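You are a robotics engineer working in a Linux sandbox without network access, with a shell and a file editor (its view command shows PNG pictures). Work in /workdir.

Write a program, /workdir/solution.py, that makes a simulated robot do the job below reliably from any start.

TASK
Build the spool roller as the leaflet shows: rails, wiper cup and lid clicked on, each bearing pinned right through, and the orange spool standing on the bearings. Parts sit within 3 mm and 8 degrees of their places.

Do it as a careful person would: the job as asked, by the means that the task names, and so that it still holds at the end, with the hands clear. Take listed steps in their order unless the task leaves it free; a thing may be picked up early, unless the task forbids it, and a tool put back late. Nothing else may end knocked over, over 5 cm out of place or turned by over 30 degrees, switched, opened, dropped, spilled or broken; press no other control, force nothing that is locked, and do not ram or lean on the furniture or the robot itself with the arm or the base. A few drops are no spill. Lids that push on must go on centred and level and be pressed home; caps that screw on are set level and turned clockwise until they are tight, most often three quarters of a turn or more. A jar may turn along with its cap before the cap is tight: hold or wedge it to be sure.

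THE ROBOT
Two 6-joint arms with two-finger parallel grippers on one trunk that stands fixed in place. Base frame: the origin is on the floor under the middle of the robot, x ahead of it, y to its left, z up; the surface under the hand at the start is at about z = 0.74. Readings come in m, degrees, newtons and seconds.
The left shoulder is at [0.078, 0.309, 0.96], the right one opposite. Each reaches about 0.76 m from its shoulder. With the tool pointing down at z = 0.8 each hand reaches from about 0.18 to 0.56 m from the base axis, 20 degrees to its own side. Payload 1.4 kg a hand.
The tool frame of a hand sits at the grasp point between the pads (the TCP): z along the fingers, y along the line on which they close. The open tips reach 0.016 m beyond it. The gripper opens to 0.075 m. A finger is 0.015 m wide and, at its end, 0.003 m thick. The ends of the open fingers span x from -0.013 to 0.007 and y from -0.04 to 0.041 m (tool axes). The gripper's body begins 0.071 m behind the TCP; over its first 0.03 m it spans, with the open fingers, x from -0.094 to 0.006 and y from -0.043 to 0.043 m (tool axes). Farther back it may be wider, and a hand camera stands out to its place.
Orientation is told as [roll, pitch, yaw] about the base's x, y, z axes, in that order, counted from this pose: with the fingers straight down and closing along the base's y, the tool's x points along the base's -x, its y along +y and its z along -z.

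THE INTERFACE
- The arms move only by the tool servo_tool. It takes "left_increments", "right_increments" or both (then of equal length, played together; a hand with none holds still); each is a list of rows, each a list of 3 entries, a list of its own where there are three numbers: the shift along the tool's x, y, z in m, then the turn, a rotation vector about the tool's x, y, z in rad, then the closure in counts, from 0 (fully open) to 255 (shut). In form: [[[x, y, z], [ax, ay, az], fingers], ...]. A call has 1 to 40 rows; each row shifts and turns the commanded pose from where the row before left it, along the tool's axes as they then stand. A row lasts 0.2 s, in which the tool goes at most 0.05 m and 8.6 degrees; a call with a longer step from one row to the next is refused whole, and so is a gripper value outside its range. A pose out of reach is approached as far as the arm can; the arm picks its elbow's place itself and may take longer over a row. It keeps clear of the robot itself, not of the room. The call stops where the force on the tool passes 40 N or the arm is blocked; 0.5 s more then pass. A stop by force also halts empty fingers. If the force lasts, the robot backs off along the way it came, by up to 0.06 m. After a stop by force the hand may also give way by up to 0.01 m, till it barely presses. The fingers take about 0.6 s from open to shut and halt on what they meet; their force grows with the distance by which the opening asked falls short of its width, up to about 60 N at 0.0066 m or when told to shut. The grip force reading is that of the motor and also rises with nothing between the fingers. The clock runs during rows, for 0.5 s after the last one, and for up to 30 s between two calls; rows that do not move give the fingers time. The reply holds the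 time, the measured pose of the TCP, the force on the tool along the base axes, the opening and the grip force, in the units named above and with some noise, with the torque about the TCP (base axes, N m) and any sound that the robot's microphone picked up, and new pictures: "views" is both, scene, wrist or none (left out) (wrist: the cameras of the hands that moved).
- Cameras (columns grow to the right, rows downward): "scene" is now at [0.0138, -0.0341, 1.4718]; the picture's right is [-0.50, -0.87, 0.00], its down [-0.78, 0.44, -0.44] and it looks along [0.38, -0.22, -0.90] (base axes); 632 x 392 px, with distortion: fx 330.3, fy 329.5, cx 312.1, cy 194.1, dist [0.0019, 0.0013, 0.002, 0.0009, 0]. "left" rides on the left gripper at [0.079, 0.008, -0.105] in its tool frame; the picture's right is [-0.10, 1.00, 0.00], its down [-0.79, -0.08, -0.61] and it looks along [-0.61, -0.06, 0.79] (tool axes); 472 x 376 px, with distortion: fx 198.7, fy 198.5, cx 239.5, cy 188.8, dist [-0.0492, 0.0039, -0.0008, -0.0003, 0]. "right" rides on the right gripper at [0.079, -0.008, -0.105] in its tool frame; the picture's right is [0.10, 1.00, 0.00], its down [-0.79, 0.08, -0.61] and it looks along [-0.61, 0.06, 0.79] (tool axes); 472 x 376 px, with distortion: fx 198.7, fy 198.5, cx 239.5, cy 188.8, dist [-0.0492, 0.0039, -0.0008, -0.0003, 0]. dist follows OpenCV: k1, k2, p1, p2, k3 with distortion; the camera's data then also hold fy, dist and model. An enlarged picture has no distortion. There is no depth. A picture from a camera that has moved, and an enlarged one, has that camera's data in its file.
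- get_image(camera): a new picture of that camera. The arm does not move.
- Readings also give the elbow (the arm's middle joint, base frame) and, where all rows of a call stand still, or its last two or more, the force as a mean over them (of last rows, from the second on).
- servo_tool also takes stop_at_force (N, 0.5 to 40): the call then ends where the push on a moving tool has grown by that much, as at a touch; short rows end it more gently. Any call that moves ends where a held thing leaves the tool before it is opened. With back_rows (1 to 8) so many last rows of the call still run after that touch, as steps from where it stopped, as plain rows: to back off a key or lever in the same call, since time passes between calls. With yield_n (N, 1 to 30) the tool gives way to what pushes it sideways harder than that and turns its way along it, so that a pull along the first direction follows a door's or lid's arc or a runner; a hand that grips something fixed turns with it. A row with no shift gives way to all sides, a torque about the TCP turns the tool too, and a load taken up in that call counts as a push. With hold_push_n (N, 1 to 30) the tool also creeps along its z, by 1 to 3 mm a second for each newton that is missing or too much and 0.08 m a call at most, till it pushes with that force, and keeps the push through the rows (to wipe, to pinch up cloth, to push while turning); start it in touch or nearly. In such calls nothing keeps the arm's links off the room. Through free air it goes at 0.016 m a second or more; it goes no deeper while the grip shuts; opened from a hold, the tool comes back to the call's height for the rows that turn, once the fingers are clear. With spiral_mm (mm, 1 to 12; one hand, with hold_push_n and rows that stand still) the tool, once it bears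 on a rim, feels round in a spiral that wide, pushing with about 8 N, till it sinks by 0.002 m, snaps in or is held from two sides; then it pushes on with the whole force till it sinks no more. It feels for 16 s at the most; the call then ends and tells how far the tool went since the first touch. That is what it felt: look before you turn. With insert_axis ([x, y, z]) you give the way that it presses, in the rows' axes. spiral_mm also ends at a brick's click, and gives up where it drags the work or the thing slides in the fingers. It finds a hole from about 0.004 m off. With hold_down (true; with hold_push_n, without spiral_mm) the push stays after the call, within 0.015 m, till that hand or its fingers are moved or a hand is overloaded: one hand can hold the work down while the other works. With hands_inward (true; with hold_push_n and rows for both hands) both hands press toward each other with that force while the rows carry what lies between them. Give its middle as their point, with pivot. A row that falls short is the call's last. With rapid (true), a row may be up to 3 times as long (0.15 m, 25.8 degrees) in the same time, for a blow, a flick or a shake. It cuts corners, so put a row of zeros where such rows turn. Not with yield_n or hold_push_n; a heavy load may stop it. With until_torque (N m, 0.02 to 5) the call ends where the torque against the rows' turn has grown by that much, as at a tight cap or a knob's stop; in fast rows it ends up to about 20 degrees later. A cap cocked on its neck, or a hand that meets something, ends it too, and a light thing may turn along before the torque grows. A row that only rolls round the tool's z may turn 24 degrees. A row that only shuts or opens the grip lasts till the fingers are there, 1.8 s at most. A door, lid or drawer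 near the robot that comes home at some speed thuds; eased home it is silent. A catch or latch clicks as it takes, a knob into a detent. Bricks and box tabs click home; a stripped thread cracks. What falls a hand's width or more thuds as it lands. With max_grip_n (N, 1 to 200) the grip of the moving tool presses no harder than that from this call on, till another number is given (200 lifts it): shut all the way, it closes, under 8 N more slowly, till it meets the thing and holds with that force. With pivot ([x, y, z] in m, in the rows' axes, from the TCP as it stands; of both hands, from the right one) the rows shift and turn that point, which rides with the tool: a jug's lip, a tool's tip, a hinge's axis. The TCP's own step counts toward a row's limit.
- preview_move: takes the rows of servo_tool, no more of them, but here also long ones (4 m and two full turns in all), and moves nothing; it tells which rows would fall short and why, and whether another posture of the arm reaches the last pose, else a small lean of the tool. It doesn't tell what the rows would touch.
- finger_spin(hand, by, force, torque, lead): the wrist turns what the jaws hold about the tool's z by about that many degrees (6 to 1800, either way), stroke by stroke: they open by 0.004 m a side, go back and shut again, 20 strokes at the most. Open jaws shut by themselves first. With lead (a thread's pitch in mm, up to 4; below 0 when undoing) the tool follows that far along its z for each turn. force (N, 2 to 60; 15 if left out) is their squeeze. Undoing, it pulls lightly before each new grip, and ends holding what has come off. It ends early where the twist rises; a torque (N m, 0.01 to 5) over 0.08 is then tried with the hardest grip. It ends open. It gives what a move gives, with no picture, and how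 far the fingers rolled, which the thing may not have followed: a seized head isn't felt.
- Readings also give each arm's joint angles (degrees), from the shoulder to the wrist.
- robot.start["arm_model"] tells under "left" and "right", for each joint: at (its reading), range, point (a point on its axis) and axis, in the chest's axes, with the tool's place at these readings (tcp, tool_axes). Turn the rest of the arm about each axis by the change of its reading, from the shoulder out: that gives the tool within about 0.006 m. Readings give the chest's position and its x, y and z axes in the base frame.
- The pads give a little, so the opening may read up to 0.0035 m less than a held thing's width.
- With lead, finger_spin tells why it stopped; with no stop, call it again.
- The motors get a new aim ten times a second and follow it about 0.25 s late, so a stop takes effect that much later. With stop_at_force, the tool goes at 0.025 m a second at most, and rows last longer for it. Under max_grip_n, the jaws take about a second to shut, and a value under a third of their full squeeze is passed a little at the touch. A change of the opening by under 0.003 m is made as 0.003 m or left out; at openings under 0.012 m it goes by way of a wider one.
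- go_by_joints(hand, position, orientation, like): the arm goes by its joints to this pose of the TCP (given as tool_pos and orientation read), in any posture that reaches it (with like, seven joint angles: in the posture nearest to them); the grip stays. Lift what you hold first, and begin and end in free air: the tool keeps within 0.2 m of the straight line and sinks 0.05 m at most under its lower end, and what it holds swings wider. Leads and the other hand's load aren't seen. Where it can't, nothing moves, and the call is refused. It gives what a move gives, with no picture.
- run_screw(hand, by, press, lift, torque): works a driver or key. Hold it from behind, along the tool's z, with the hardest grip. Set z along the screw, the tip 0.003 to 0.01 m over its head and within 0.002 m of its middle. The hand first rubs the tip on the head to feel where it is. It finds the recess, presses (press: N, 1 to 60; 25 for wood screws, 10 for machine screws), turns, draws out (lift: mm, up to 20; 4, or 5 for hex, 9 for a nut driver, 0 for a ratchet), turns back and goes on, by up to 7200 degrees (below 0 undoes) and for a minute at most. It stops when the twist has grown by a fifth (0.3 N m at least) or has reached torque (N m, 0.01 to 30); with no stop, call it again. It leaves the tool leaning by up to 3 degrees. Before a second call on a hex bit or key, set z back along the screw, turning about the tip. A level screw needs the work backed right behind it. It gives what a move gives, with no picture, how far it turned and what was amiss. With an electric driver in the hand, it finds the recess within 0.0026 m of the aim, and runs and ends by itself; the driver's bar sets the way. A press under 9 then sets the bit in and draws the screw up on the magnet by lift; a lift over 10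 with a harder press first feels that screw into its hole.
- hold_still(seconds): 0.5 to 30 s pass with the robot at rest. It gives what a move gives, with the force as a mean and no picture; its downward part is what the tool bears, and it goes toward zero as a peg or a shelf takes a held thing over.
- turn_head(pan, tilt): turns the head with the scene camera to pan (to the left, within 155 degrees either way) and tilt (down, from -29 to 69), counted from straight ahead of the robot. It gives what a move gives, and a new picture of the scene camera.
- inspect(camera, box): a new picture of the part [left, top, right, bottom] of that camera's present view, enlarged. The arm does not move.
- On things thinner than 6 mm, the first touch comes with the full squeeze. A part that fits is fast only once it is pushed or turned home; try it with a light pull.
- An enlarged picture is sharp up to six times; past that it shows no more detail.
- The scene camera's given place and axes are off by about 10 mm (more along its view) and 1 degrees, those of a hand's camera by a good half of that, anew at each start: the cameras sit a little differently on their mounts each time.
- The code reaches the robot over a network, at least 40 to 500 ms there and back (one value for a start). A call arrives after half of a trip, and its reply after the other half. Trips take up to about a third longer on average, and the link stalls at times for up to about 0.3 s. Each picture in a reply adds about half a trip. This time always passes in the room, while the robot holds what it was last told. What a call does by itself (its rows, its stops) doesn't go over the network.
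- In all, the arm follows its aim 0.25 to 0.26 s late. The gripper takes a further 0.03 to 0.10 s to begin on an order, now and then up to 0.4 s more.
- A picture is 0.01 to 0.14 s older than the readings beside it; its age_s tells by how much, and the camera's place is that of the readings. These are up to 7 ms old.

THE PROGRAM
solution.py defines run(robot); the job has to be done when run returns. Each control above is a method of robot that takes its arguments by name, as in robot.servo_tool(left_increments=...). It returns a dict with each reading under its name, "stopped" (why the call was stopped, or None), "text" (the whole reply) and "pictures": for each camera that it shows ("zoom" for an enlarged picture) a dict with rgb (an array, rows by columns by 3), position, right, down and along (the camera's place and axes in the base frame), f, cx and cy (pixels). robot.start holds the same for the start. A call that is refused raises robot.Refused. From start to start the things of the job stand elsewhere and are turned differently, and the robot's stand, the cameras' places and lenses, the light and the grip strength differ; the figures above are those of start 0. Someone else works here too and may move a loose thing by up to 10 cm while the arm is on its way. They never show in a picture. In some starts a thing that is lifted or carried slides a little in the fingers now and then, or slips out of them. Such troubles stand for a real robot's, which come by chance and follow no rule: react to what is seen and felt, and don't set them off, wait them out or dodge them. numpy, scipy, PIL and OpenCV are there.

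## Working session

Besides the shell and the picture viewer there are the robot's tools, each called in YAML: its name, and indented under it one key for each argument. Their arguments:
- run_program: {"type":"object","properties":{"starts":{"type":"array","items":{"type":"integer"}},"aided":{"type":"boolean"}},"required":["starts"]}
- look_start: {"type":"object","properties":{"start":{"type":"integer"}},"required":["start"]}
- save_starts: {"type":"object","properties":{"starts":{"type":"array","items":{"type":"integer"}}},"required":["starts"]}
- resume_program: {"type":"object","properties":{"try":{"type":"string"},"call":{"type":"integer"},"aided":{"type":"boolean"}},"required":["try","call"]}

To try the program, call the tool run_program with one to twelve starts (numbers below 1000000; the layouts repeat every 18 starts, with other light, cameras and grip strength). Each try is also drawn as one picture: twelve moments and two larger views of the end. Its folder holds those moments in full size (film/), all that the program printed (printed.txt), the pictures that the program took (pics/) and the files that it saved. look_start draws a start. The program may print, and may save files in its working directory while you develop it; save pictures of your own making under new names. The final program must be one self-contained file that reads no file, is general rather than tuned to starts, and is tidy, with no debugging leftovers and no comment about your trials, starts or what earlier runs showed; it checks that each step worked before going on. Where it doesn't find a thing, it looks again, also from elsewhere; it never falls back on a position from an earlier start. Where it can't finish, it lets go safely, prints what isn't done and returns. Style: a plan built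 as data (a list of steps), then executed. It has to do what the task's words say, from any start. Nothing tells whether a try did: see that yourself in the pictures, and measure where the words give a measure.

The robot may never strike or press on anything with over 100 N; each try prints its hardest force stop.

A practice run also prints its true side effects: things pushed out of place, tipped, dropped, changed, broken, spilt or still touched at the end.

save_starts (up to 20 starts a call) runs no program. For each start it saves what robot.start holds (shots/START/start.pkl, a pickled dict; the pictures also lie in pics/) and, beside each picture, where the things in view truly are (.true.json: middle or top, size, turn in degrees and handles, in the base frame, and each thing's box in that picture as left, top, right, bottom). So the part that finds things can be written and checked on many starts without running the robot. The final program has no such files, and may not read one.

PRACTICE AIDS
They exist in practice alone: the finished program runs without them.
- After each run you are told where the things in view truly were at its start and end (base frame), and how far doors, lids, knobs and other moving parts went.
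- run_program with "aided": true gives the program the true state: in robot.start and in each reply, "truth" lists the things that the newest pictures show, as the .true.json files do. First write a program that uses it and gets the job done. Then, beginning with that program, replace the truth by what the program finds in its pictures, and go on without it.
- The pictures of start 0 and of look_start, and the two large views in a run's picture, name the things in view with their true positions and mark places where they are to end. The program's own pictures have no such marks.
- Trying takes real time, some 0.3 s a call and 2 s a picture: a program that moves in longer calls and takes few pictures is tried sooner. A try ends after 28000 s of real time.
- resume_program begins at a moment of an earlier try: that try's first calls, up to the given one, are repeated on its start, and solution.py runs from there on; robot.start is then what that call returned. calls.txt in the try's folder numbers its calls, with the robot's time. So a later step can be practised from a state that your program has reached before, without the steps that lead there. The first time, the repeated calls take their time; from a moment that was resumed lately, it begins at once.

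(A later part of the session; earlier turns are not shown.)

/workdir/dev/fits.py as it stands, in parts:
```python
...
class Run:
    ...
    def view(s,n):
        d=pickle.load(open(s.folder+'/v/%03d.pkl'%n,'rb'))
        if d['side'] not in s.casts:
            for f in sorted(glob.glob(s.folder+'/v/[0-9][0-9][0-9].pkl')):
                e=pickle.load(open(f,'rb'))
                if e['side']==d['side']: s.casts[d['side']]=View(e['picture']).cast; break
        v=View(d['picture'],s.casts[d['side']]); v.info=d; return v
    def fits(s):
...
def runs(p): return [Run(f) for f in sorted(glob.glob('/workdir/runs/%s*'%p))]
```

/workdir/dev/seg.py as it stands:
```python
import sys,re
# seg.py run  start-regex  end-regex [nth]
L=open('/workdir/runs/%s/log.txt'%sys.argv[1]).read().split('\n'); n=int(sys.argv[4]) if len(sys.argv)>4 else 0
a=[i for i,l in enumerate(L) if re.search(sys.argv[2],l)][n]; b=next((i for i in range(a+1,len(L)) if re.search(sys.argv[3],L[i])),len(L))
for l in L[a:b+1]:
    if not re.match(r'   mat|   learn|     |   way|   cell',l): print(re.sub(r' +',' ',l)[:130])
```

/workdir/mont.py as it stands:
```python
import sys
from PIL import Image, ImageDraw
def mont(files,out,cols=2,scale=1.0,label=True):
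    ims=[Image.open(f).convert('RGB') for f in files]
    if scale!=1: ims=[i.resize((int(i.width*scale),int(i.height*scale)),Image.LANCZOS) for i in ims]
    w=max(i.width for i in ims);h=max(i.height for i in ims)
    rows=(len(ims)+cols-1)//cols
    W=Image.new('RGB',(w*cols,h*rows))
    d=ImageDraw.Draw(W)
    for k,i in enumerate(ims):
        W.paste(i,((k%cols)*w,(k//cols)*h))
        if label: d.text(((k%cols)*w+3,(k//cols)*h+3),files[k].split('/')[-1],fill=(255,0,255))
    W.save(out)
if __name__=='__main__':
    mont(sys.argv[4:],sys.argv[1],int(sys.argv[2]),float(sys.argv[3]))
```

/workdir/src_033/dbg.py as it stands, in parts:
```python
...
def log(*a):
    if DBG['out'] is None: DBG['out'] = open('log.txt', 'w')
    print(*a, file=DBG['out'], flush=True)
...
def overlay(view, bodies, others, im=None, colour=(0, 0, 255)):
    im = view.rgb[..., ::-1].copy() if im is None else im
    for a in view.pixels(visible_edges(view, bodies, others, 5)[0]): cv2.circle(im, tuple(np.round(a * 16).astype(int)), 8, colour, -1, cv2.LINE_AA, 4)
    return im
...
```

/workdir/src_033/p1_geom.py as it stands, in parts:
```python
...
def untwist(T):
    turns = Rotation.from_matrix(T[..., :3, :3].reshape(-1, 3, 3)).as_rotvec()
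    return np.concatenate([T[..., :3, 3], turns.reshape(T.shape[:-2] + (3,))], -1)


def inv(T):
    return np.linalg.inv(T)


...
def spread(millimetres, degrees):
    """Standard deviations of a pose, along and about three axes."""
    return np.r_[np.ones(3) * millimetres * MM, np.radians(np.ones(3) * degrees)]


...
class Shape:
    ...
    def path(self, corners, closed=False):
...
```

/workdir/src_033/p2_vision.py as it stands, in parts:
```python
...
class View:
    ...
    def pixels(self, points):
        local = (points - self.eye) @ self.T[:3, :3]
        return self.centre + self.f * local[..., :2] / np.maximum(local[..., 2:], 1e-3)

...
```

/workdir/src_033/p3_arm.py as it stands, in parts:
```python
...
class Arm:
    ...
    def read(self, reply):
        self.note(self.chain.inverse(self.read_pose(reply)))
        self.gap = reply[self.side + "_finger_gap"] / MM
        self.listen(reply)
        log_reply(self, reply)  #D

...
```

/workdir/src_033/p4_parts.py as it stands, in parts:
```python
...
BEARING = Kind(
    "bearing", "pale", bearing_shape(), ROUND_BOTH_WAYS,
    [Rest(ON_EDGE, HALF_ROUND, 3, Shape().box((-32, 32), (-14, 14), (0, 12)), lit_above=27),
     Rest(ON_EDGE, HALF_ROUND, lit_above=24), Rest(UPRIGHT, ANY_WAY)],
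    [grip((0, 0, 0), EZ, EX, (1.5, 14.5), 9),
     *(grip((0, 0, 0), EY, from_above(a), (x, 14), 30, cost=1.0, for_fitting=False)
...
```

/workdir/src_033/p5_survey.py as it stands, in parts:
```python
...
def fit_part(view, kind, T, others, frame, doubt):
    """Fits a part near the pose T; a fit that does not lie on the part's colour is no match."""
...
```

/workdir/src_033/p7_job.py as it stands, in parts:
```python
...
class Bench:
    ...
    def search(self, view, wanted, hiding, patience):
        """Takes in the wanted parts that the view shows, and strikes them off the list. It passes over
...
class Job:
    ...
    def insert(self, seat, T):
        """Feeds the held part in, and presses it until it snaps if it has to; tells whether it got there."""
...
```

```bash
cd /workdir && for s in 258 269 274 275 280 283; do echo "=== $s"; grep -n -B9 -A9 "heard: pop" runs/034_start$s/log.txt | grep -vE "settle|mat |learn|way rise|colour|  view|fit match" | cut -c1-150; done
```

```text
=== 258
550-  seated? near left pin match 0.87 [-0.14  7.54  0.24]
556-   pinch gap 38.4 [-0.49 -2.25 -1.42]
557-   pinch gap 34.4 [ 0.96 -3.28  0.85]
558:   !! 477.5 None ['heard: pop']
559-   pinch gap 32.0 [ 1.54 -3.4   0.5 ]
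560-  pinched near left pin gap 32.0 clicks -1
561-   !! 484.7 None ['heard: snap']
=== 269
499-   pinch gap 41.8 [ 0.09 -1.29  0.26]
500-   pinch gap 38.9 [ 0.46 -2.36  1.26]
501-   pinch gap 35.1 [ 1.91 -2.9   3.07]
502:   !! 441.2 None ['heard: pop']
503-   pinch gap 32.2 [ 1.83 -4.46  2.75]
504-  pinched far left pin gap 32.2 clicks -1
505-   !! 449.0 None ['heard: snap']
=== 274
475-  seated? far left pin match 0.80 [0.05 9.14 0.05]
479-   pinch gap 41.6 [ 0.93 -0.96 -0.17]
480-   pinch gap 38.6 [ 1.26 -1.36  0.04]
481-   pinch gap 34.7 [ 1.76 -2.86  0.32]
482-   pinch gap 32.5 [ 1.68 -3.68  0.66]
483:   !! 431.1 None ['heard: pop']
484-  pinched far left pin gap 32.5 clicks -1
485-   !! 432.2 None ['heard: snap']
492-  seated? far left pin match 0.84 [ 0.17 -0.73  0.18]
--
671-  seated? far right pin match 0.65 [ 0.57 -9.81  0.98]
674-   pinch gap 39.7 [ 0.85  3.08 -1.19]
675-   pinch gap 36.7 [0.8  3.46 0.8 ]
676-   pinch gap 33.8 [0.74 4.15 0.88]
677-   pinch gap 32.5 [1.03 4.31 0.99]
678:   !! 644.7 None ['heard: pop']
679-  pinched far right pin gap 32.8 clicks -1
680-   !! 646.0 None ['heard: snap']
687-  seated? far right pin match 0.78 [-0.27 -0.28 -0.68]
=== 275
490-  seated? far left pin match 0.79 [-0.18  6.73  0.27]
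497-   pinch gap 37.7 [ 1.03 -0.8  -1.13]
498-   pinch gap 34.3 [ 0.91 -2.17 -1.23]
499:   !! 437.1 stopped in row 2 (left hand): the held thing left the tool; the commanded pose is now the measured one ['heard: pop', 'stopped in row 
500-   pinch gap 32.0 [ 0.61 -2.87  0.77]
501-  pinched far left pin gap 32.1 clicks -1
502-   !! 444.1 None ['heard: snap']
=== 280
747-  seated? far left pin match 0.76 [ 0.06 10.76  0.1 ]
751-   pinch gap 42.6 [ 1.19 -1.42 -0.91]
752-   pinch gap 39.4 [ 0.96 -2.31 -0.33]
753-   pinch gap 35.5 [ 1.61 -2.94  1.34]
754:   !! 606.1 None ['heard: pop']
755-   pinch gap 32.6 [ 2.68 -3.01  1.65]
756-  pinched far left pin gap 32.6 clicks -1
757-   !! 613.2 None ['heard: snap']
=== 283
462-  seated? far left pin match 0.78 [ 0.09 10.43 -0.24]
467-   pinch gap 41.8 [ 0.93 -1.54 -1.65]
468-   pinch gap 38.8 [ 1.2  -2.04 -1.74]
469-   pinch gap 34.7 [ 0.95 -3.31 -0.65]
470:   !! 379.7 None ['heard: pop']
471-   pinch gap 33.0 [ 0.61 -4.26 -0.36]
472-  pinched far left pin gap 33.0 clicks -1
473-   !! 382.1 None ['heard: snap']
```

```bash
cd /workdir && cat > dev/pinches.py <<'E'
import sys,glob,re
import numpy as np
np.set_printoptions(precision=1,suppress=True,linewidth=200,floatmode='fixed')
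rows=[]
for run in sys.argv[1:]:
  for f in sorted(glob.glob('/workdir/runs/%s_*/log.txt'%run)):
    cur=None; L=open(f).read().split('\n')
    for i,l in enumerate(L):
        if 'pinch with' in l: cur=dict(start=f.split('start')[1][:3],arm=l.split()[2][0],steps=[],pop=None,out=None,snap=0)
        if cur is None: continue
        m=re.search(r'seated\? (.*) pin match (\S+) \[(.*)\]',l)
        if m and 'gap' not in cur: cur['out']=abs(float(m[3].split()[1]))
        elif m: cur['after']=np.array(m[3].split(),float); cur['match']=float(m[2]); rows.append(cur); cur=None; continue
        m=re.search(r'pinch gap (\S+) \[(.*)\]',l)
        if m: cur['steps'].append((float(m[1]),np.array(m[2].split(),float)))
        if 'heard: pop' in l: cur['pop']=len(cur['steps'])
        m=re.search(r'pinched (.*) pin gap (\S+)',l)
        if m: cur['name']=m[1]; cur['gap']=float(m[2])
for r in rows:
    s=1 if 'left' in r['name'] else -1; g,m=r['steps'][-1]; out=r['out'] or 0
    print(r['start'],r['arm'],'%-10s'%r['name'],'out %4.1f'%out,'last gap %.1f/%.1f'%(g,r['gap']),'x %4.1f  ylag %4.1f  z %4.1f (dz %4.1f)'%(m[0],out/2+s*m[1],m[2],m[2]-r['steps'][-2][1][2]),'after %4.1f'%(s*r['after'][1]),'' if r['pop'] is None else 'POP %d/%d'%(r['pop']+1,len(r['steps'])))
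E
python3 dev/pinches.py 034 032 | sort -k3,4 -s
```

```text
258 r far left   out  7.4 last gap 32.8/32.8 x  1.9  ylag  0.2  z -0.6 (dz  0.1) after  0.1 
269 l far left   out 11.3 last gap 32.2/32.2 x  1.8  ylag  1.2  z  2.8 (dz -0.3) after  0.2 POP 4/4
270 r far left   out  8.3 last gap 32.2/32.2 x -0.4  ylag  1.0  z  1.8 (dz  0.0) after  0.0 
272 l far left   out 10.1 last gap 32.9/32.9 x -0.0  ylag  0.1  z  0.7 (dz  0.1) after -0.8 
274 l far left   out  9.1 last gap 32.5/32.5 x  1.7  ylag  0.9  z  0.7 (dz  0.3) after -0.7 POP 5/4
275 l far left   out  6.7 last gap 32.0/32.1 x  0.6  ylag  0.5  z  0.8 (dz  2.0) after  0.2 POP 3/3
279 l far left   out  7.9 last gap 32.6/32.6 x  0.3  ylag  0.3  z -0.5 (dz  0.2) after  0.5 
280 l far left   out 10.8 last gap 32.6/32.6 x  2.7  ylag  2.4  z  1.6 (dz  0.3) after  0.2 POP 4/4
283 l far left   out 10.4 last gap 33.0/33.0 x  0.6  ylag  1.0  z -0.4 (dz  0.3) after  0.0 POP 4/4
284 l far left   out 10.4 last gap 32.0/32.3 x -1.2  ylag  0.5  z  0.8 (dz  0.0) after  0.2 
285 l far left   out  5.9 last gap 32.8/32.8 x  0.2  ylag  0.7  z  0.7 (dz  0.9) after  0.3 
286 l far left   out  8.7 last gap 32.7/32.7 x  1.2  ylag -0.6  z -0.0 (dz  0.3) after  0.2 
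253 l far left   out 10.3 last gap 33.4/33.4 x -1.8  ylag -0.1  z -2.9 (dz -0.2) after  0.2 
254 l far left   out  9.6 last gap 33.1/33.1 x -0.5  ylag  0.3  z  1.0 (dz  0.4) after -0.0 
255 l far left   out 10.0 last gap 33.8/33.8 x  1.2  ylag  1.8  z  0.2 (dz  0.0) after  0.3 
259 l far left   out 10.0 last gap 32.4/32.4 x -1.3  ylag  0.0  z -0.5 (dz -0.0) after -0.0 POP 5/4
260 l far left   out 13.1 last gap 32.2/32.2 x  0.7  ylag  2.2  z  0.8 (dz  0.1) after  0.3 
263 l far left   out  8.5 last gap 32.6/32.6 x -0.5  ylag -0.1  z -0.5 (dz  0.5) after  0.3 
264 l far left   out 13.2 last gap 32.0/32.0 x  0.6  ylag  0.5  z  6.0 (dz  0.3) after  0.3 
265 l far left   out  7.3 last gap 32.7/32.7 x  1.2  ylag  1.1  z  0.5 (dz  0.1) after  0.4 
266 l far left   out 11.3 last gap 32.8/32.8 x  1.0  ylag -0.1  z  0.3 (dz  0.3) after  0.3 
267 l far left   out  8.8 last gap 32.7/32.7 x -1.9  ylag  0.6  z  0.7 (dz  0.1) after  0.2 
268 l far left   out 14.7 last gap 32.4/32.4 x  0.7  ylag  0.3  z  0.0 (dz  0.5) after  0.3 
258 r far right  out  8.9 last gap 32.8/32.8 x -2.0  ylag  0.1  z -1.2 (dz  0.2) after  0.1 
269 r far right  out  6.5 last gap 32.2/32.2 x  2.6  ylag  0.8  z  1.2 (dz  0.2) after -0.1 
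270 r far right  out 10.9 last gap 32.2/32.2 x -0.3  ylag  0.5  z  3.6 (dz  0.2) after  0.2 
272 r far right  out 11.0 last gap 32.4/32.7 x  0.6  ylag  1.2  z  0.9 (dz -0.1) after  0.0 
274 r far right  out  9.8 last gap 32.5/32.8 x  1.0  ylag  0.6  z  1.0 (dz  0.1) after  0.3 POP 5/4
275 r far right  out  9.2 last gap 32.0/32.1 x  1.2  ylag -0.3  z  0.4 (dz -0.1) after -0.1 
279 r far right  out  7.5 last gap 32.5/32.5 x  0.4  ylag  0.2  z -0.3 (dz  0.4) after  0.4 
280 r far right  out  6.6 last gap 32.3/32.3 x -0.0  ylag -0.6  z  1.0 (dz  0.1) after  0.1 
283 r far right  out 10.8 last gap 32.6/32.6 x  2.6  ylag  1.4  z  1.4 (dz  0.1) after  0.1 
284 r far right  out 10.3 last gap 32.3/32.3 x  2.9  ylag  1.0  z  0.8 (dz  0.0) after  0.3 
285 r far right  out  9.4 last gap 32.8/32.8 x -1.2  ylag  1.1  z -0.7 (dz  0.2) after  0.4 
286 r far right  out  6.8 last gap 32.1/32.1 x -1.8  ylag  0.3  z  0.8 (dz  1.6) after  0.2 
253 r far right  out 12.7 last gap 32.8/32.8 x  0.9  ylag  0.2  z -0.3 (dz  0.2) after  0.1 
254 r far right  out 10.5 last gap 32.3/32.3 x  0.9  ylag  2.2  z  1.8 (dz  0.2) after  0.0 
255 r far right  out 14.2 last gap 32.7/32.7 x  2.6  ylag  0.5  z -0.3 (dz -0.4) after  0.3 
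259 r far right  out 11.6 last gap 32.6/32.6 x  0.8  ylag  1.2  z  0.8 (dz  1.0) after  0.3 
260 r far right  out 12.7 last gap 32.2/32.2 x  2.1  ylag -0.1  z  1.1 (dz -0.1) after  0.2 
263 r far right  out  8.4 last gap 32.0/32.0 x -0.9  ylag  0.7  z -0.2 (dz  0.5) after  0.2 
264 r far right  out 11.7 last gap 32.4/32.4 x  2.4  ylag  1.1  z  0.2 (dz  0.0) after  0.3 
265 r far right  out 10.6 last gap 32.4/32.4 x  0.8  ylag  1.6  z  2.0 (dz  0.1) after  0.4 
266 r far right  out 10.9 last gap 32.4/32.4 x  2.8  ylag  1.1  z  1.3 (dz  0.6) after  0.6 
267 r far right  out 10.8 last gap 32.3/32.3 x  1.6  ylag  0.8  z  2.2 (dz  0.2) after  0.3 
268 r far right  out 10.7 last gap 31.8/32.1 x  0.5  ylag  0.6  z  2.4 (dz  0.1) after  0.2 
258 l near left  out  7.5 last gap 32.0/32.0 x  1.5  ylag  0.4  z  0.5 (dz -0.3) after  0.1 POP 3/3
269 l near left  out  8.7 last gap 32.8/32.8 x -0.7  ylag -0.2  z -0.8 (dz  0.7) after  0.9 
270 l near left  out  9.3 last gap 32.0/32.2 x  0.8  ylag -0.0  z  1.2 (dz  0.2) after  0.3 
272 l near left  out  8.8 last gap 32.9/32.2 x -1.2  ylag -0.0  z  1.1 (dz  0.1) after  0.0 
274 l near left  out  9.2 last gap 32.3/32.3 x  1.8  ylag  0.1  z -0.4 (dz  0.4) after  1.0 
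275 l near left  out  8.1 last gap 32.6/32.6 x -0.2  ylag -0.6  z -0.2 (dz -0.0) after  0.3 
279 l near left  out  9.3 last gap 33.0/33.0 x -0.5  ylag  1.0  z -0.7 (dz  0.5) after  0.2 
280 l near left  out  8.2 last gap 33.0/32.3 x  2.4  ylag  1.6  z  0.6 (dz -0.2) after  0.9 
283 l near left  out  9.8 last gap 32.6/32.6 x  0.1  ylag  0.2  z  0.7 (dz  0.3) after  0.4 
284 l near left  out  9.0 last gap 33.0/32.3 x -0.3  ylag  0.4  z -0.3 (dz -0.3) after  0.2 
285 l near left  out  9.1 last gap 32.8/32.4 x -1.7  ylag  0.3  z -0.0 (dz  0.1) after  0.3 
286 l near left  out  8.2 last gap 33.3/33.3 x -1.7  ylag  0.2  z -0.5 (dz  0.4) after  0.6 
253 l near left  out 15.5 last gap 31.9/32.1 x  3.0  ylag  0.9  z  1.4 (dz  0.2) after  0.2 
254 l near left  out 10.1 last gap 31.9/31.9 x  0.3  ylag  0.3  z  3.6 (dz -0.5) after  0.5 
255 l near left  out 10.8 last gap 32.7/32.7 x  2.6  ylag  0.7  z  1.6 (dz  0.4) after  0.3 
259 l near left  out 10.8 last gap 32.2/32.2 x -0.2  ylag  0.5  z  1.3 (dz  1.5) after  0.6 
260 l near left  out 14.2 last gap 32.5/32.5 x -1.5  ylag  0.7  z -0.5 (dz  0.2) after  0.1 
263 l near left  out  5.4 last gap 34.3/34.3 x -0.9  ylag -0.2  z -2.4 (dz -0.3) after  1.6 
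263 l near left  out  1.5 last gap 32.3/31.6 x  0.9  ylag -0.9  z  1.2 (dz  0.4) after  0.1 
264 l near left  out  7.8 last gap 32.2/32.2 x  0.7  ylag -0.5  z  0.1 (dz  0.2) after  0.2 
265 l near left  out 10.5 last gap 32.1/32.4 x -0.1  ylag  0.5  z -0.0 (dz -0.0) after  0.2 
266 l near left  out 15.2 last gap 32.0/32.0 x  0.6  ylag -0.5  z  1.1 (dz  0.1) after  0.1 
267 l near left  out  7.2 last gap 32.7/32.7 x -0.0  ylag -0.4  z  1.4 (dz  0.0) after  0.1 
268 l near left  out  7.9 last gap 32.7/32.7 x  0.6  ylag -0.5  z -1.4 (dz -1.4) after  0.1 
258 r near right out 10.6 last gap 32.4/32.4 x  0.5  ylag  0.2  z -0.3 (dz -0.1) after  0.3 
269 r near right out  5.9 last gap 33.1/33.1 x -0.1  ylag  0.6  z -1.8 (dz  0.2) after  0.4 
270 r near right out  7.7 last gap 32.0/32.0 x -0.3  ylag  0.7  z  0.4 (dz  0.3) after  0.4 
272 r near right out  6.5 last gap 32.9/32.0 x -1.1  ylag  0.1  z  2.9 (dz -0.2) after  0.4 
274 r near right out  8.2 last gap 31.9/32.1 x  0.2  ylag  2.0  z  1.0 (dz  0.1) after  1.0 
275 r near right out 10.0 last gap 32.1/32.3 x -0.7  ylag -0.3  z -0.4 (dz  0.1) after  0.2 
279 r near right out  9.7 last gap 32.8/32.8 x -1.9  ylag  0.3  z -0.9 (dz  1.2) after  0.3 
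280 r near right out  9.2 last gap 32.0/32.0 x -2.7  ylag  0.2  z  0.5 (dz  0.1) after  0.2 
283 r near right out  8.7 last gap 32.3/32.0 x  2.2  ylag  1.7  z  0.1 (dz  0.1) after  0.0 
284 r near right out  7.8 last gap 32.6/32.6 x  0.3  ylag -0.1  z  0.5 (dz  1.1) after  0.1 
285 r near right out 10.1 last gap 32.4/32.4 x -0.0  ylag -0.9  z -0.0 (dz  0.3) after  0.1 
286 r near right out  5.5 last gap 32.5/32.5 x -1.1  ylag  0.2  z -1.0 (dz  0.1) after  0.3 
253 r near right out 11.4 last gap 32.5/32.5 x  0.3  ylag  1.2  z -0.3 (dz  0.2) after  0.5 
254 r near right out  0.7 last gap 32.7/20.5 x  0.6  ylag -7.1  z  0.9 (dz  0.4) after -4.6 
255 r near right out  9.2 last gap 33.4/33.4 x  1.4  ylag  0.5  z -1.1 (dz  0.3) after  0.7 
259 r near right out  7.7 last gap 34.6/34.6 x  0.3  ylag  1.4  z -2.5 (dz  0.1) after  1.8 
259 r near right out  1.7 last gap 32.4/32.4 x  1.1  ylag -0.7  z -1.0 (dz -0.1) after  0.3 
260 r near right out 14.2 last gap 31.9/31.9 x  1.6  ylag -0.3  z  1.1 (dz  0.3) after  0.3 
263 r near right out  7.4 last gap 32.6/32.6 x -0.6  ylag -0.4  z -0.9 (dz  0.1) after  0.2 
264 r near right out  9.9 last gap 32.4/32.4 x -1.4  ylag -0.5  z -1.5 (dz  0.4) after  0.2 
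265 r near right out  8.1 last gap 32.7/13.5 x  1.8  ylag  0.9  z  6.2 (dz  0.6) after  0.2 
266 r near right out 12.6 last gap 32.8/32.8 x  1.1  ylag  0.0  z -0.4 (dz  0.6) after  0.2 
267 r near right out  9.2 last gap 32.3/25.5 x  0.6  ylag -1.0  z  3.5 (dz  0.8) after  0.1 
268 r near right out  9.1 last gap 32.1/32.1 x  0.3  ylag  0.8  z -0.8 (dz  0.5) after  0.1 
```

```bash
cd /workdir && cat >> dev/pinches.py <<'E'
if '-c' in __import__('os').environ.get('O',''):
  print()
  for r in rows[:48]:
    out=r['out'] or 0; lefts=np.linspace(out,0,int(out/4)+2)
    if len(lefts)==len(r['steps']): print('CMD',r['start'],r['arm'],'step %.1f'%(lefts[0]-lefts[1]),np.array([g for g,m in r['steps']])-(31.5+lefts))
E
O=-c python3 dev/pinches.py 034 | grep CMD | paste - - | column -t -s$'\t'
```

```text
bash: column: command not found
```

```bash
cd /workdir && O=-c python3 dev/pinches.py 034 | grep CMD | cut -c5- | paste - - 
```

```text
258 r step 3.7 [0.7 0.4 1.3]	258 l step 3.8 [-0.6 -0.9  0.5]
258 r step 3.0 [ 0.4 -0.6 -1.3  1.3]	258 r step 3.5 [ 0.3 -0.2  0.6  0.9]
269 l step 3.8 [-1.0 -0.1 -0.2  0.7]	269 l step 2.9 [-0.5 -1.6  1.3  1.3]
269 r step 3.2 [-0.3  0.0  0.7]	269 r step 2.9 [-0.6 -1.1  1.6]
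270 r step 2.8 [-1.3  1.4  0.3  0.7]	270 l step 3.1 [ 0.8  0.0 -0.8  0.5]
270 r step 3.6 [-0.8 -1.0 -0.5  0.7]	270 r step 3.8 [-1.0 -1.0  0.5]
272 l step 3.4 [1.0 1.4 0.8 1.4]	272 l step 2.9 [ 0.4 -0.8 -1.5  1.4]
272 r step 3.7 [ 0.3 -0.3  0.5  0.9]	272 r step 3.3 [-1.4  1.1  1.4]
274 l step 3.0 [1.0 1.0 0.2 1.0]	274 l step 3.1 [-0.0 -1.0 -1.6  0.8]
274 r step 3.3 [-1.6 -1.3 -1.0  1.0]	274 r step 2.7 [-1.3  1.4 -1.0  0.4]
275 l step 3.4 [-0.5 -0.6  0.5]	275 l step 2.7 [ 1.2 -0.2 -1.0  1.1]
275 r step 3.1 [ 1.0  0.0 -0.9  0.5]	275 r step 3.3 [ 0.2 -0.5 -1.1  0.6]
279 l step 4.0 [-0.8  0.0  1.1]	279 l step 3.1 [0.9 0.9 0.1 1.5]
279 r step 3.7 [-1.4 -1.5  1.0]	279 r step 3.2 [0.5 0.8 0.1 1.3]
280 l step 3.6 [0.3 0.7 0.4 1.1]	280 l step 2.7 [ 0.9 -0.2 -1.2  1.5]
280 r step 3.3 [ 1.3 -1.2  0.8]	280 r step 3.1 [ 0.9  0.2 -1.0  0.5]
283 l step 3.5 [-0.1  0.3 -0.3  1.5]	283 l step 3.3 [ 0.5 -0.3 -0.1  1.1]
283 r step 3.6 [ 0.5  0.1 -0.4  1.1]	283 r step 2.9 [-1.1  0.8 -0.1  0.8]
284 l step 3.5 [-0.3 -0.6 -1.4  0.5]	284 l step 3.0 [ 0.1 -0.7 -1.5  1.5]
284 r step 3.4 [ 1.1  0.3 -0.0  0.8]	284 r step 3.9 [0.4 0.4 1.1]
285 l step 2.9 [1.5 0.2 1.3]	285 l step 3.0 [-1.0 -0.9 -1.4  1.3]
285 r step 3.1 [-1.3 -1.1 -1.5  1.3]	285 r step 3.4 [ 0.2  0.6 -0.3  0.9]
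286 l step 2.9 [-0.6 -1.8  1.1  1.2]	286 l step 2.7 [ 0.9 -0.4 -0.6  1.8]
286 r step 3.4 [ 0.4 -0.2  0.6]	286 r step 2.7 [-0.2 -1.3  1.0]
```

```bash
cd /workdir && for s in 274 280; do echo "=== $s"; grep -n -B8 -A22 "arm was b" runs/034_start$s/log.txt | grep -vE "settle|mat |learn|way rise|colour|  view|fit match" | cut -c1-190; done
```

```text
=== 274
178-   feed left 7.6 [-1.25 -0.38  0.  ] strain 4.5 stalls 1 rot [-0.07 -0.03  0.27]
179-   feed left 5.1 [-0.75  0.26  0.  ] strain 4.3 stalls 0 rot [ 0.15  0.14 -0.14]
180-   feed left 4.7 [-0.42 -0.02  0.  ] strain 6.4 stalls 1 rot [ 0.07  0.04 -0.17]
181-   feed left 1.1 [-0.17  0.26  0.  ] strain 5.2 stalls 0 rot [-0.21  0.27  0.05]
182-   press 5 [-1.14  0.44 -1.05] [6.6, 6.2, 4.3]
183-   press 8 [-2.48  1.27 -2.45] [4.6, 4.3, 6.3]
184-   press 11 [-3.87  1.02 -3.6 ] [3.9, 3.8, 8.7]
185-   press 14 [-5.3   0.36 -5.7 ] [1.0, 0.8, 12.2]
186:   !! 120.2 stopped in row 2 (right hand): the arm was blocked; the commanded pose is now the measured one ['stopped in row 2 (right hand): the arm was blocked; the commanded pose is now
187-  insert left rail True left 0.3 clicks 0
194-  seated? left rail match 0.91 [0.24 0.08 1.33]
195-  press again left rail True
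204-   press 5 [-0.91 -0.9  -0.94] [-3.5, 2.8, 6.6]
205-   press 8 [-1.5  -0.3  -1.15] [-1.5, 0.0, 8.9]
206-   press 11 [-2.79 -0.61 -2.13] [-6.8, 3.7, 12.1]
207-   !! 157.9 None ['heard: snap']
208-   press 14 [-3.63 -0.07 -3.57] [-4.0, 2.4, 14.8]
=== 280
395-   feed left 8.5 [ 0.04  1.12 -0.  ] strain 8.2 stalls 0 rot [ 0.14 -0.05 -0.06]
396-   feed left 7.9 [-0.12  1.19 -0.  ] strain 9.4 stalls 1 rot [ 0.14 -0.05  0.03]
397-   feed left 4.6 [-1.08  0.41 -0.  ] strain 6.5 stalls 0 rot [-0.04  0.16 -0.  ]
398-   feed left 4.1 [-0.84  0.27 -0.  ] strain 8.1 stalls 1 rot [-0.05  0.06 -0.05]
399-   feed left 1.2 [-0.99  1.14 -0.  ] strain 5.2 stalls 0 rot [-0.02  0.36  0.16]
400-   press 5 [-2.62  0.85 -0.78] [3.3, 3.2, 4.9]
401-   press 8 [-3.43  0.52 -2.35] [3.0, 2.7, 7.2]
402-   press 11 [-5.38  0.59 -3.98] [2.8, 0.6, 9.6]
403:   !! 298.6 stopped in row 2 (right hand): the arm was blocked; the commanded pose is now the measured one ['stopped in row 2 (right hand): the arm was blocked; the commanded pose is now
404-  insert right rail True left 0.5 clicks 0
411-  seated? right rail match 0.82 [0.25 0.26 1.33]
412-  press again right rail True
424-   press 5 [-2.17  0.27 -4.04] [-8.6, -5.0, 2.8]
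425-   press 8 [-3.23  0.75 -4.75] [-2.8, -1.4, 4.2]
```

```bash
cd /workdir && for s in 269 280 284; do echo "=== $s"; grep -n -B12 "TROUBLE" runs/034_start$s/log.txt | grep -vE "mat |learn|way rise|colour" | cut -c1-160; done
```

```text
=== 269
765-  seated? near right pin match 0.79 [-0.25 -0.4  -0.25]
766-== wiper cup t 732.8 call 427
767-  plan left cost 0.3 [421.35  79.19 754.  ] stop None
770-  view 59 left wiper cup t 753.5 call 432
773-   fit match 0.23 n 201 surprise 0.0 [-0.4  -0.45 -0.01 -0.    0.    0.  ]
775-  pick look cup match 0.00 [-0.4  -0.45 -0.01]
776:TROUBLE wiper cup the cup is not where it was
=== 280
200-  seated? left rail match 0.87 [-0.21 -0.    0.42]
201-== right rail t 117.0 call 61
202-   no route 0
203-  plan right cost 18.4 [ 473.32 -141.84  750.26] stop [ 372.88 -323.36  802.  ]
205-  view 14 right right rail t 129.3 call 65
208-   fit match 0.35 n 252 surprise 1.0 [-2.24 -0.96 -0.06 -0.01 -0.05 -2.27]
210-  pick look rail match 0.00 [-2.24 -0.96 -0.06]
211:TROUBLE right rail the rail is not where it was
--
429-   press 20 [-5.91  0.19 -9.32] [-3.6, -2.0, 16.4]
430-   !! 327.9 None ['heard: snap']
431-   press 23 [ -6.87  -0.32 -11.7 ] [1.0, 0.3, 17.4]
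432-== far left bearing t 332.9 call 172
433-  plan right cost 2.6 [447.34  97.84 757.99] stop None
435-  view 25 right far left bearing t 338.6 call 175
438-   fit match 0.57 n 165 surprise 0.0 [ 0.48 -0.06  0.01  0.05  0.   -0.19]
440-  pick look bearing match 0.57 [ 0.48 -0.06  0.01]
441:TROUBLE far left bearing the bearing is not where it was
=== 284
749-  view 58 left wiper cup t 755.8 call 426
752-   fit match 0.69 n 306 surprise 0.0 [-0.1   0.2   0.04 -0.04 -0.05  0.  ]
754-  pick look cup match 0.69 [-0.1   0.2   0.04]
755-   settle [-1.36 -0.43  1.6 ]
756-   settle [-1.06 -0.09 -1.03]
757-   settle [-0.23 -0.54  0.31]
758-  gripped gap 0.0 tilt 0
759:TROUBLE wiper cup the fingers did not get the cup
```

```bash
cd /workdir && cat > dev/dist.py <<'E'
import sys,glob,re,collections
import numpy as np
D=collections.defaultdict(list)
for run in sys.argv[1:]:
  for f in sorted(glob.glob('/workdir/runs/%s_*/log.txt'%run)):
    s=f.split('start')[1][:3]; col=None
    for l in open(f):
        if m:=re.search(r'colour (\S+)',l): col=float(m[1])
        if m:=re.search(r'pick look (\w+) match (\S+)',l): D['pick '+m[1]].append((float(m[2]),s,col))
        if m:=re.search(r'seated\? .*?(\w+) match (\S+)',l): D['seat '+m[1]].append((float(m[2]),s,col))
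for k,v in sorted(D.items()):
    v.sort(key=lambda x:x[0]); c=sorted(x[2] for x in v if x[2] is not None and x[0]>0)
    print('%-13s n %3d med %.2f low'%(k,len(v),v[len(v)//2][0]),' '.join('%.2f(%s)'%x[:2] for x in v[:6]),'| colour low',c[:4])
E
python3 dev/dist.py 034; echo; python3 dev/dist.py 032
```

```text
pick bearing  n  49 med 0.83 low 0.57(280) 0.64(283) 0.66(270) 0.67(285) 0.68(283) 0.68(285) | colour low [0.8, 0.8, 0.86, 0.87]
pick cup      n  15 med 0.71 low 0.00(269) 0.68(270) 0.68(283) 0.69(284) 0.70(269) 0.70(284) | colour low [0.77, 1.0, 1.0, 1.0]
pick lid      n  13 med 0.83 low 0.78(272) 0.78(283) 0.79(270) 0.79(279) 0.80(274) 0.80(284) | colour low [0.68, 0.75, 0.76, 0.77]
pick pin      n  74 med 0.90 low 0.80(286) 0.82(275) 0.83(270) 0.83(286) 0.84(279) 0.85(283) | colour low [1.0, 1.0, 1.0, 1.0]
pick plug     n  12 med 0.82 low 0.74(269) 0.77(258) 0.77(274) 0.77(283) 0.78(272) 0.79(275) | colour low [0.71, 0.75, 0.75, 0.76]
pick rail     n  28 med 0.91 low 0.00(280) 0.76(283) 0.77(270) 0.80(280) 0.81(280) 0.84(274) | colour low [0.96, 0.99, 0.99, 0.99]
pick spool    n  12 med 0.80 low 0.71(270) 0.73(272) 0.74(284) 0.78(258) 0.79(283) 0.80(279) | colour low [0.74, 0.76, 0.76, 0.77]
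seat bearing  n  48 med 0.84 low 0.68(286) 0.71(280) 0.73(275) 0.73(280) 0.73(283) 0.74(284) | colour low [0.57, 0.66, 0.67, 0.7]
seat cup      n  12 med 0.75 low 0.61(286) 0.64(283) 0.69(275) 0.72(272) 0.74(269) 0.74(280) | colour low [1.0, 1.0, 1.0, 1.0]
seat lid      n  12 med 0.85 low 0.80(270) 0.81(286) 0.84(258) 0.84(284) 0.85(269) 0.85(275) | colour low [0.77, 0.77, 0.8, 0.8]
seat pin      n  96 med 0.82 low 0.65(274) 0.66(285) 0.68(269) 0.68(283) 0.69(280) 0.70(283) | colour low [0.87, 0.88, 0.89, 0.91]
seat plug     n  12 med 0.75 low 0.64(285) 0.66(283) 0.69(275) 0.70(274) 0.71(284) 0.71(286) | colour low [0.45, 0.5, 0.86, 1.0]
seat rail     n  24 med 0.89 low 0.79(283) 0.82(280) 0.83(283) 0.83(284) 0.84(272) 0.86(272) | colour low [0.73, 0.81, 0.86, 0.93]
seat spool    n  12 med 0.82 low 0.77(284) 0.77(286) 0.78(270) 0.79(272) 0.79(285) 0.81(283) | colour low [0.6, 0.61, 0.61, 0.61]

pick bearing  n  44 med 0.84 low 0.60(255) 0.62(253) 0.64(253) 0.67(253) 0.69(267) 0.71(255) | colour low []
pick cup      n  10 med 0.73 low 0.67(259) 0.68(255) 0.72(260) 0.72(267) 0.73(253) 0.73(265) | colour low []
pick lid      n  10 med 0.83 low 0.73(265) 0.78(255) 0.78(259) 0.81(266) 0.82(263) 0.83(260) | colour low []
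pick pin      n  69 med 0.89 low 0.16(267) 0.82(255) 0.82(264) 0.83(264) 0.84(255) 0.85(255) | colour low []
pick plug     n  10 med 0.74 low 0.64(260) 0.66(253) 0.72(255) 0.73(264) 0.73(267) 0.74(265) | colour low []
pick rail     n  25 med 0.90 low 0.46(258) 0.79(258) 0.79(259) 0.87(254) 0.88(266) 0.89(260) | colour low []
pick spool    n   9 med 0.78 low 0.72(265) 0.74(266) 0.77(259) 0.78(253) 0.78(255) 0.79(260) | colour low []
seat bearing  n  44 med 0.83 low 0.65(255) 0.70(264) 0.72(253) 0.74(253) 0.74(259) 0.74(266) | colour low []
seat cup      n  10 med 0.77 low 0.72(260) 0.74(259) 0.76(263) 0.77(253) 0.77(255) 0.77(264) | colour low []
seat lid      n   9 med 0.85 low 0.76(255) 0.80(265) 0.81(268) 0.84(266) 0.85(263) 0.87(253) | colour low []
seat pin      n  95 med 0.83 low 0.27(254) 0.30(254) 0.41(254) 0.49(254) 0.53(254) 0.64(259) | colour low []
seat plug     n  13 med 0.65 low 0.40(267) 0.42(267) 0.49(267) 0.50(267) 0.62(260) 0.63(265) | colour low []
seat rail     n  23 med 0.90 low 0.80(260) 0.80(265) 0.83(259) 0.84(259) 0.85(266) 0.86(260) | colour low []
seat spool    n   9 med 0.79 low 0.73(265) 0.77(260) 0.78(259) 0.78(266) 0.79(253) 0.81(263) | colour low []
```

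```bash
cd /workdir && python3 mont.py /tmp/m.png 3 1 runs/034_start280/v/025.png runs/034_start280/v/014.png runs/034_start269/v/059.png
```

```text
(no output)
```

View /tmp/m.png

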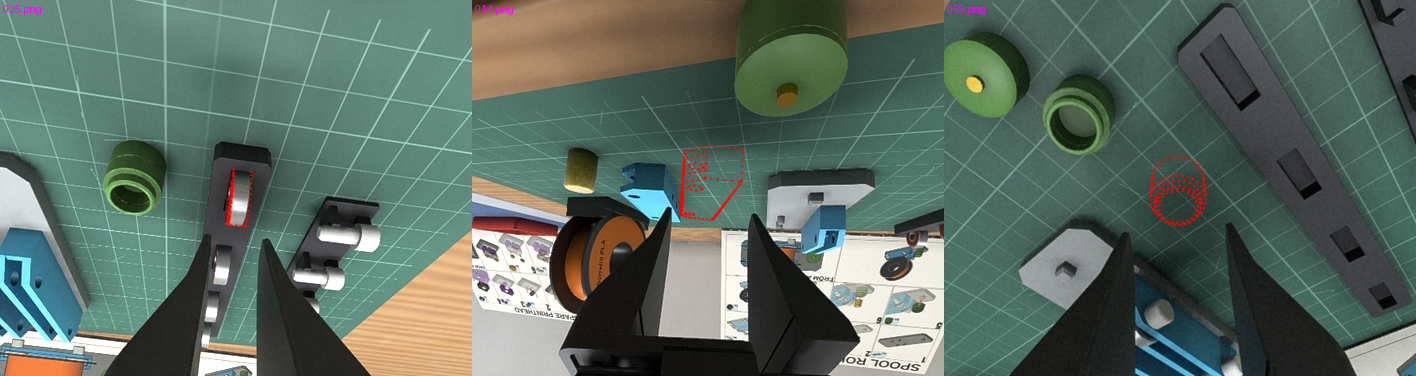

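```bash
cd /workdir && cat dev/fits.py; cat > /tmp/tb.py <<'E'
import sys; sys.path.insert(0,'/workdir/dev')
from fits import *
import re
for r in runs('034'):
    L=open(r.folder+'/log.txt').read().split('\n'); n=None
    for l in L:
        if m:=re.match(r'  view (\d+)',l): n=int(m[1])
        if (m:=re.search(r'pick look bearing match (\S+)',l)) and float(m[1])<0.76:
            print(r.folder[-3:],n,m[1])
E
python3 /tmp/tb.py
```

```text
import sys; sys.path.insert(0,'/workdir/dev')
from data import *
import lib
lib.show_fit=lambda *a: None; lib.log=lambda *a: None
BYN={len(k.shape.skin):k for k in KINDS}
class Run:
    def __init__(s,folder):
        s.folder=folder; s.shapes={}; s.casts={}; s.name=folder.split('start')[1]
    def shape(s,k):
        if k not in s.shapes: s.shapes[k]=Shape(); s.shapes[k].__dict__.update(pickle.load(open(s.folder+'/v/shape%d.pkl'%k,'rb')))
        return s.shapes[k]
    def view(s,n):
        d=pickle.load(open(s.folder+'/v/%03d.pkl'%n,'rb'))
        if d['side'] not in s.casts:
            for f in sorted(glob.glob(s.folder+'/v/[0-9][0-9][0-9].pkl')):
                e=pickle.load(open(f,'rb'))
                if e['side']==d['side']: s.casts[d['side']]=View(e['picture']).cast; break
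        v=View(d['picture'],s.casts[d['side']]); v.info=d; return v
    def fits(s):
        for f in sorted(glob.glob(s.folder+'/v/*_fit*.pkl')):
            n,k=map(int,re.findall(r'(\d+)_fit(\d+)',f)[0]); d=pickle.load(open(f,'rb'))
            for key in ('bodies','others'): d[key]=[(s.shape(i),T) for i,T in d[key]]
            d['kind']=BYN.get(len(d['bodies'][0][0].skin)) if len(d['bodies'])==1 else None
            sd=tuple(np.round(d['doubt'][:3]/MM,1))
            d['what']={(3,3,.4):'pick',(1.5,.3,1.5):'firm',(6,.3,6):'slid',(1.5,1.5,1.5):'seat',(1.5,4.5,1.5):'seat'}.get(sd,'other')
            d['n'],d['k']=n,k
            yield d
def runs(p): return [Run(f) for f in sorted(glob.glob('/workdir/runs/%s*'%p))]
258 31 0.75
270 30 0.66
279 19 0.74
280 25 0.57
280 34 0.74
283 18 0.68
283 26 0.64
283 30 0.72
285 18 0.67
285 26 0.74
285 30 0.68
```

```bash
cd /workdir && cat > /tmp/tb.py <<'E'
import sys; sys.path.insert(0,'/workdir/dev')
from fits import *
ims=[]
for r in runs('034'):
    for d in r.fits():
        if d['kind'] is BEARING and d['what']=='pick' and d['match']<0.76:
            v=r.view(d['n']); v.T=d['T']; T=d['bodies'][0][1]
            f=fit_part(v,BEARING,T,d['others'],d['frame'],spread((3,3,0.4),(3,3,4)))
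            g=fit_part(v,BEARING,T,d['others'],d['frame'],spread((3,3,1),(0.4,0.4,4)))
            print(r.name,d['n'],'%.2f'%d['match'],'-> tilt %.2f'%f.match,untwist(inv(d['frame'])@f.change@d['frame'])/spread(1,1),'z %.2f'%g.match)
            im=overlay(v,[(BEARING.shape,d['change']@T)],d['others']); c=v.pixels(T[:3,3]).astype(int).clip(50,[421,325])
            ims.append(np.vstack([cv2.resize(i[c[1]-50:c[1]+50,c[0]-30:c[0]+30],None,fx=2.4,fy=2.4,interpolation=cv2.INTER_CUBIC) for i in (v.rgb[...,::-1],im)]))
cv2.imwrite('/tmp/m.png',np.hstack(ims[:10]))
E
python3 /tmp/tb.py
```

```text
258 31 0.75 -> tilt 0.75 [-1.15 -0.26 -0.05 -1.54 -0.05  0.93] z 0.75
270 30 0.66 -> tilt 0.71 [-0.3  -0.17 -0.02 -2.91 -0.07  1.99] z 0.66
274 23 0.76 -> tilt 0.82 [ 0.71 -0.25 -0.   -1.85 -0.01 -1.82] z 0.76
279 19 0.74 -> tilt 0.85 [-1.36  0.12 -0.02 -1.86  0.16  5.1 ] z 0.74
280 25 0.57 -> tilt 0.82 [ 0.55  0.17 -0.    4.3   0.24 -0.44] z 0.57
280 34 0.74 -> tilt 0.81 [ 0.71 -0.25 -0.   -1.58  0.02 -0.07] z 0.74
283 18 0.68 -> tilt 0.81 [ 0.3  -0.28 -0.01 -2.33 -0.01 -1.81] z 0.68
283 26 0.64 -> tilt 0.80 [-0.29 -0.63 -0.01 -2.6   0.02 -1.79] z 0.64
283 30 0.72 -> tilt 0.89 [ 0.53 -0.92  0.01 -2.84  0.01 -3.17] z 0.68
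285 18 0.67 -> tilt 0.79 [ 0.24 -0.46 -0.   -2.09  0.01 -1.29] z 0.67
285 26 0.74 -> tilt 0.82 [ 1.16 -0.32  0.02 -1.35 -0.   -1.71] z 0.75
285 30 0.68 -> tilt 0.80 [ 0.85 -0.53  0.02 -2.54  0.04 -0.74] z 0.68
```

View /tmp/m.png

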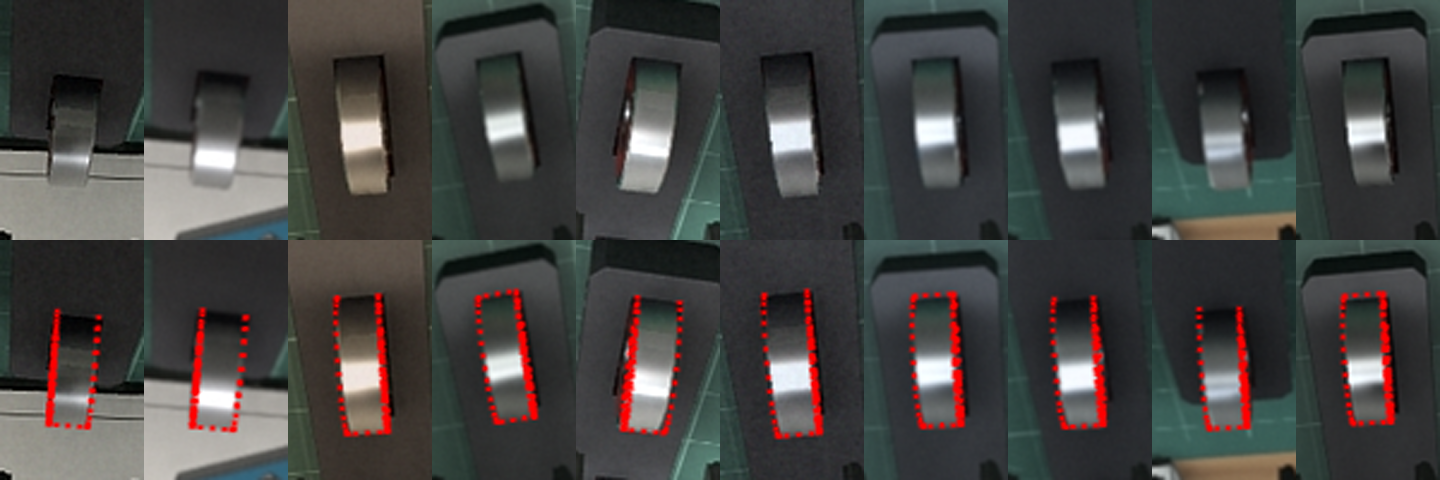

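```bash
cd /workdir && cat > dev/slides.py <<'E'
import sys; sys.path.insert(0,'/workdir/dev')
from fits import *
for p in sys.argv[1:]:
  for r in runs(p):
    out=[]; firm=None
    for d in r.fits():
        if d['what']=='firm': firm=d
        if d['what']=='slid':
            b=d if d['match']>firm['match']+0.08 else firm
            x=untwist(inv(b['frame'])@b['change']@b['frame'])/spread(1,1)
            if np.hypot(x[0],x[2])>3 or abs(x[4])>5 or b['match']<0.5: out.append('%s#%d %.2f(%.0f,%.0f,%.0f°)'%(d['kind'].name if d['kind'] else '?',d['n'],b['match'],x[0],x[2],x[4]))
    print(p,r.name,'; '.join(out))
E
timeout 550 python3 dev/slides.py 034 032; grep -h "insert.*bearing" runs/034*/log.txt | awk '{print $7}' | sort -n | tr '\n' ' '
```

```text
034 258 rail#11 0.88(-0,20,1°)
034 269 rail#11 0.89(1,27,0°)
034 270 
034 272 
034 274 
034 275 
034 279 rail#11 0.87(1,22,0°)
034 280 
034 283 
034 284 lid#70 0.79(-1,3,-1°)
034 285 
034 286 lid#68 0.81(-3,3,-1°)
032 253 ?#64 0.46(1,1,-0°); ?#65 0.46(-0,-0,1°)
032 254 
032 255 ?#64 0.43(0,0,1°); ?#65 0.45(-0,0,0°)
032 258 
032 259 ?#66 0.55(-1,3,0°); ?#67 0.69(-2,2,-2°)
032 260 ?#64 0.49(-0,-0,0°)
032 263 
032 264 rail#15 0.85(1,3,-1°); ?#65 0.43(-1,-0,2°)
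032 265 lid#68 0.81(-2,4,-1°)
032 266 rail#11 0.83(0,22,-1°); ?#65 0.61(21,7,-0°); ?#66 0.64(13,6,-0°); ?#67 0.66(12,4,0°); ?#68 0.91(7,7,-3°); ?#70 0.87(5,3,-1°)
032 267 ?#68 0.48(1,1,0°); ?#69 0.66(-5,5,-2°)
032 268 lid#68 0.85(-2,2,-1°)
11.8 12.2 12.4 12.5 12.5 12.8 12.9 13.0 13.0 13.0 13.2 13.2 13.3 13.3 13.5 13.7 13.7 13.7 13.8 13.8 13.9 13.9 14.0 14.0 14.1 14.1 14.2 14.2 14.3 14.3 14.4 14.7 14.7 14.8 14.8 15.0 15.3 15.3 15.3 15.4 15.5 15.5 15.7 15.7 15.8 15.8 15.9 16.4 
```

```bash
cd /workdir && python3 mont.py /tmp/m.png 3 1 runs/034_start258/v/011.png runs/034_start269/v/011.png runs/034_start279/v/011.png runs/034_start258/v/012.png runs/034_start269/v/012.png runs/034_start270/v/011.png; python3 dev/seg.py 034_start269 "plan " "insert left rail" | cut -c1-170 | grep -vE "mat |learn"
```

```text
 plan right cost 1.9 [467.36 -95.53 757.74] stop None
 view 10 right left rail t 90.8 call 34
 fit match 0.91 n 275 surprise 0.0 [ 0.02 -0.12 -0.06 0.03 -0.04 -0.03]
 colour 1.00
 pick look rail match 0.91 [ 0.02 -0.12 -0.06]
 settle [-0.92 -2.06 0.16]
 settle [ 0.54 -0.47 0.02]
 settle [-1.54 1.54 0.04]
 settle [-0.01 0.91 -0.15]
 gripped gap 20.0 tilt 25
 view 11 right left rail t 105.2 call 42
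 fit match 0.40 n 332 surprise 5.1 [ 1.76 -0.08 1.98 0.21 -3.82 0.04]
 colour 0.85
 fit match 0.89 n 364 surprise 21.0 [ 1.38 -0.17 26.7 0.36 0.27 -0. ]
 colour 1.00
 fit match 0.94 n 157 surprise 0.0 [ 0.12 -0.11 -0. 0. -0. 0.08]
 view 12 right left rail t 107.8 call 44
 fit match 0.91 n 364 surprise 0.9 [-0.07 0.01 0.1 0.38 -0.07 0.01]
 colour 1.00
 fit match 0.91 n 364 surprise 0.9 [-0.08 0.01 0.11 0.38 -0.07 0.01]
 colour 1.00
 fit match 0.94 n 154 surprise 0.0 [ 0.09 -0. -0. 0. -0. -0.04]
 settle [0.48 0.96 1.66]
 settle [0.87 1.32 1.7 ]
 view 13 right left rail t 111.6 call 48
 fit match 0.91 n 363 surprise 1.0 [-0. 0.09 -0.04 0.38 0.09 -0.01]
 colour 1.00
 fit match 0.91 n 363 surprise 1.0 [ 0. 0.09 -0.05 0.38 0.09 -0.01]
 colour 1.00
 fit match 0.93 n 152 surprise 0.5 [ 0.45 -0.32 -0.19 0.02 -0.05 -0.04]
 feed left 11.5 [-1.51 0.02 0. ] strain 2.7 stalls 0 rot [-0.07 0.21 -0.01]
 feed left 11.2 [-1.37 0.15 0. ] strain 2.4 stalls 0 rot [-0.09 0.26 -0.05]
 feed left 7.8 [-0.52 1.05 0. ] strain 2.1 stalls 0 rot [ 0.27 -0.14 -0.01]
 feed left 6.3 [-0.55 0.29 0. ] strain 1.4 stalls 0 rot [ 0.09 -0.14 -0.15]
 feed left 6.3 [-0.23 0.61 0. ] strain 1.8 stalls 1 rot [ 0.18 -0.24 -0.08]
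 feed left 2.0 [-0.64 1.11 0. ] strain 0.4 stalls 0 rot [0.05 0.15 0.47]
 press 5 [-1.21 0.08 1.3 ] [7.5, 5.1, 4.4]
 press 8 [-1.65 0.05 0.47] [0.6, 1.5, 8.1]
 press 11 [-2.12 -0.38 -0.08] [-2.4, -2.1, 10.8]
 press 14 [-2.62 -1.1 -0.59] [-6.6, -5.3, 14.1]
 !! 124.4 None ['heard: snap']
 press 17 [-3.35 -1.06 -1.65] [1.1, 0.7, 16.5]
 insert left rail True left 0.9 clicks 1
```

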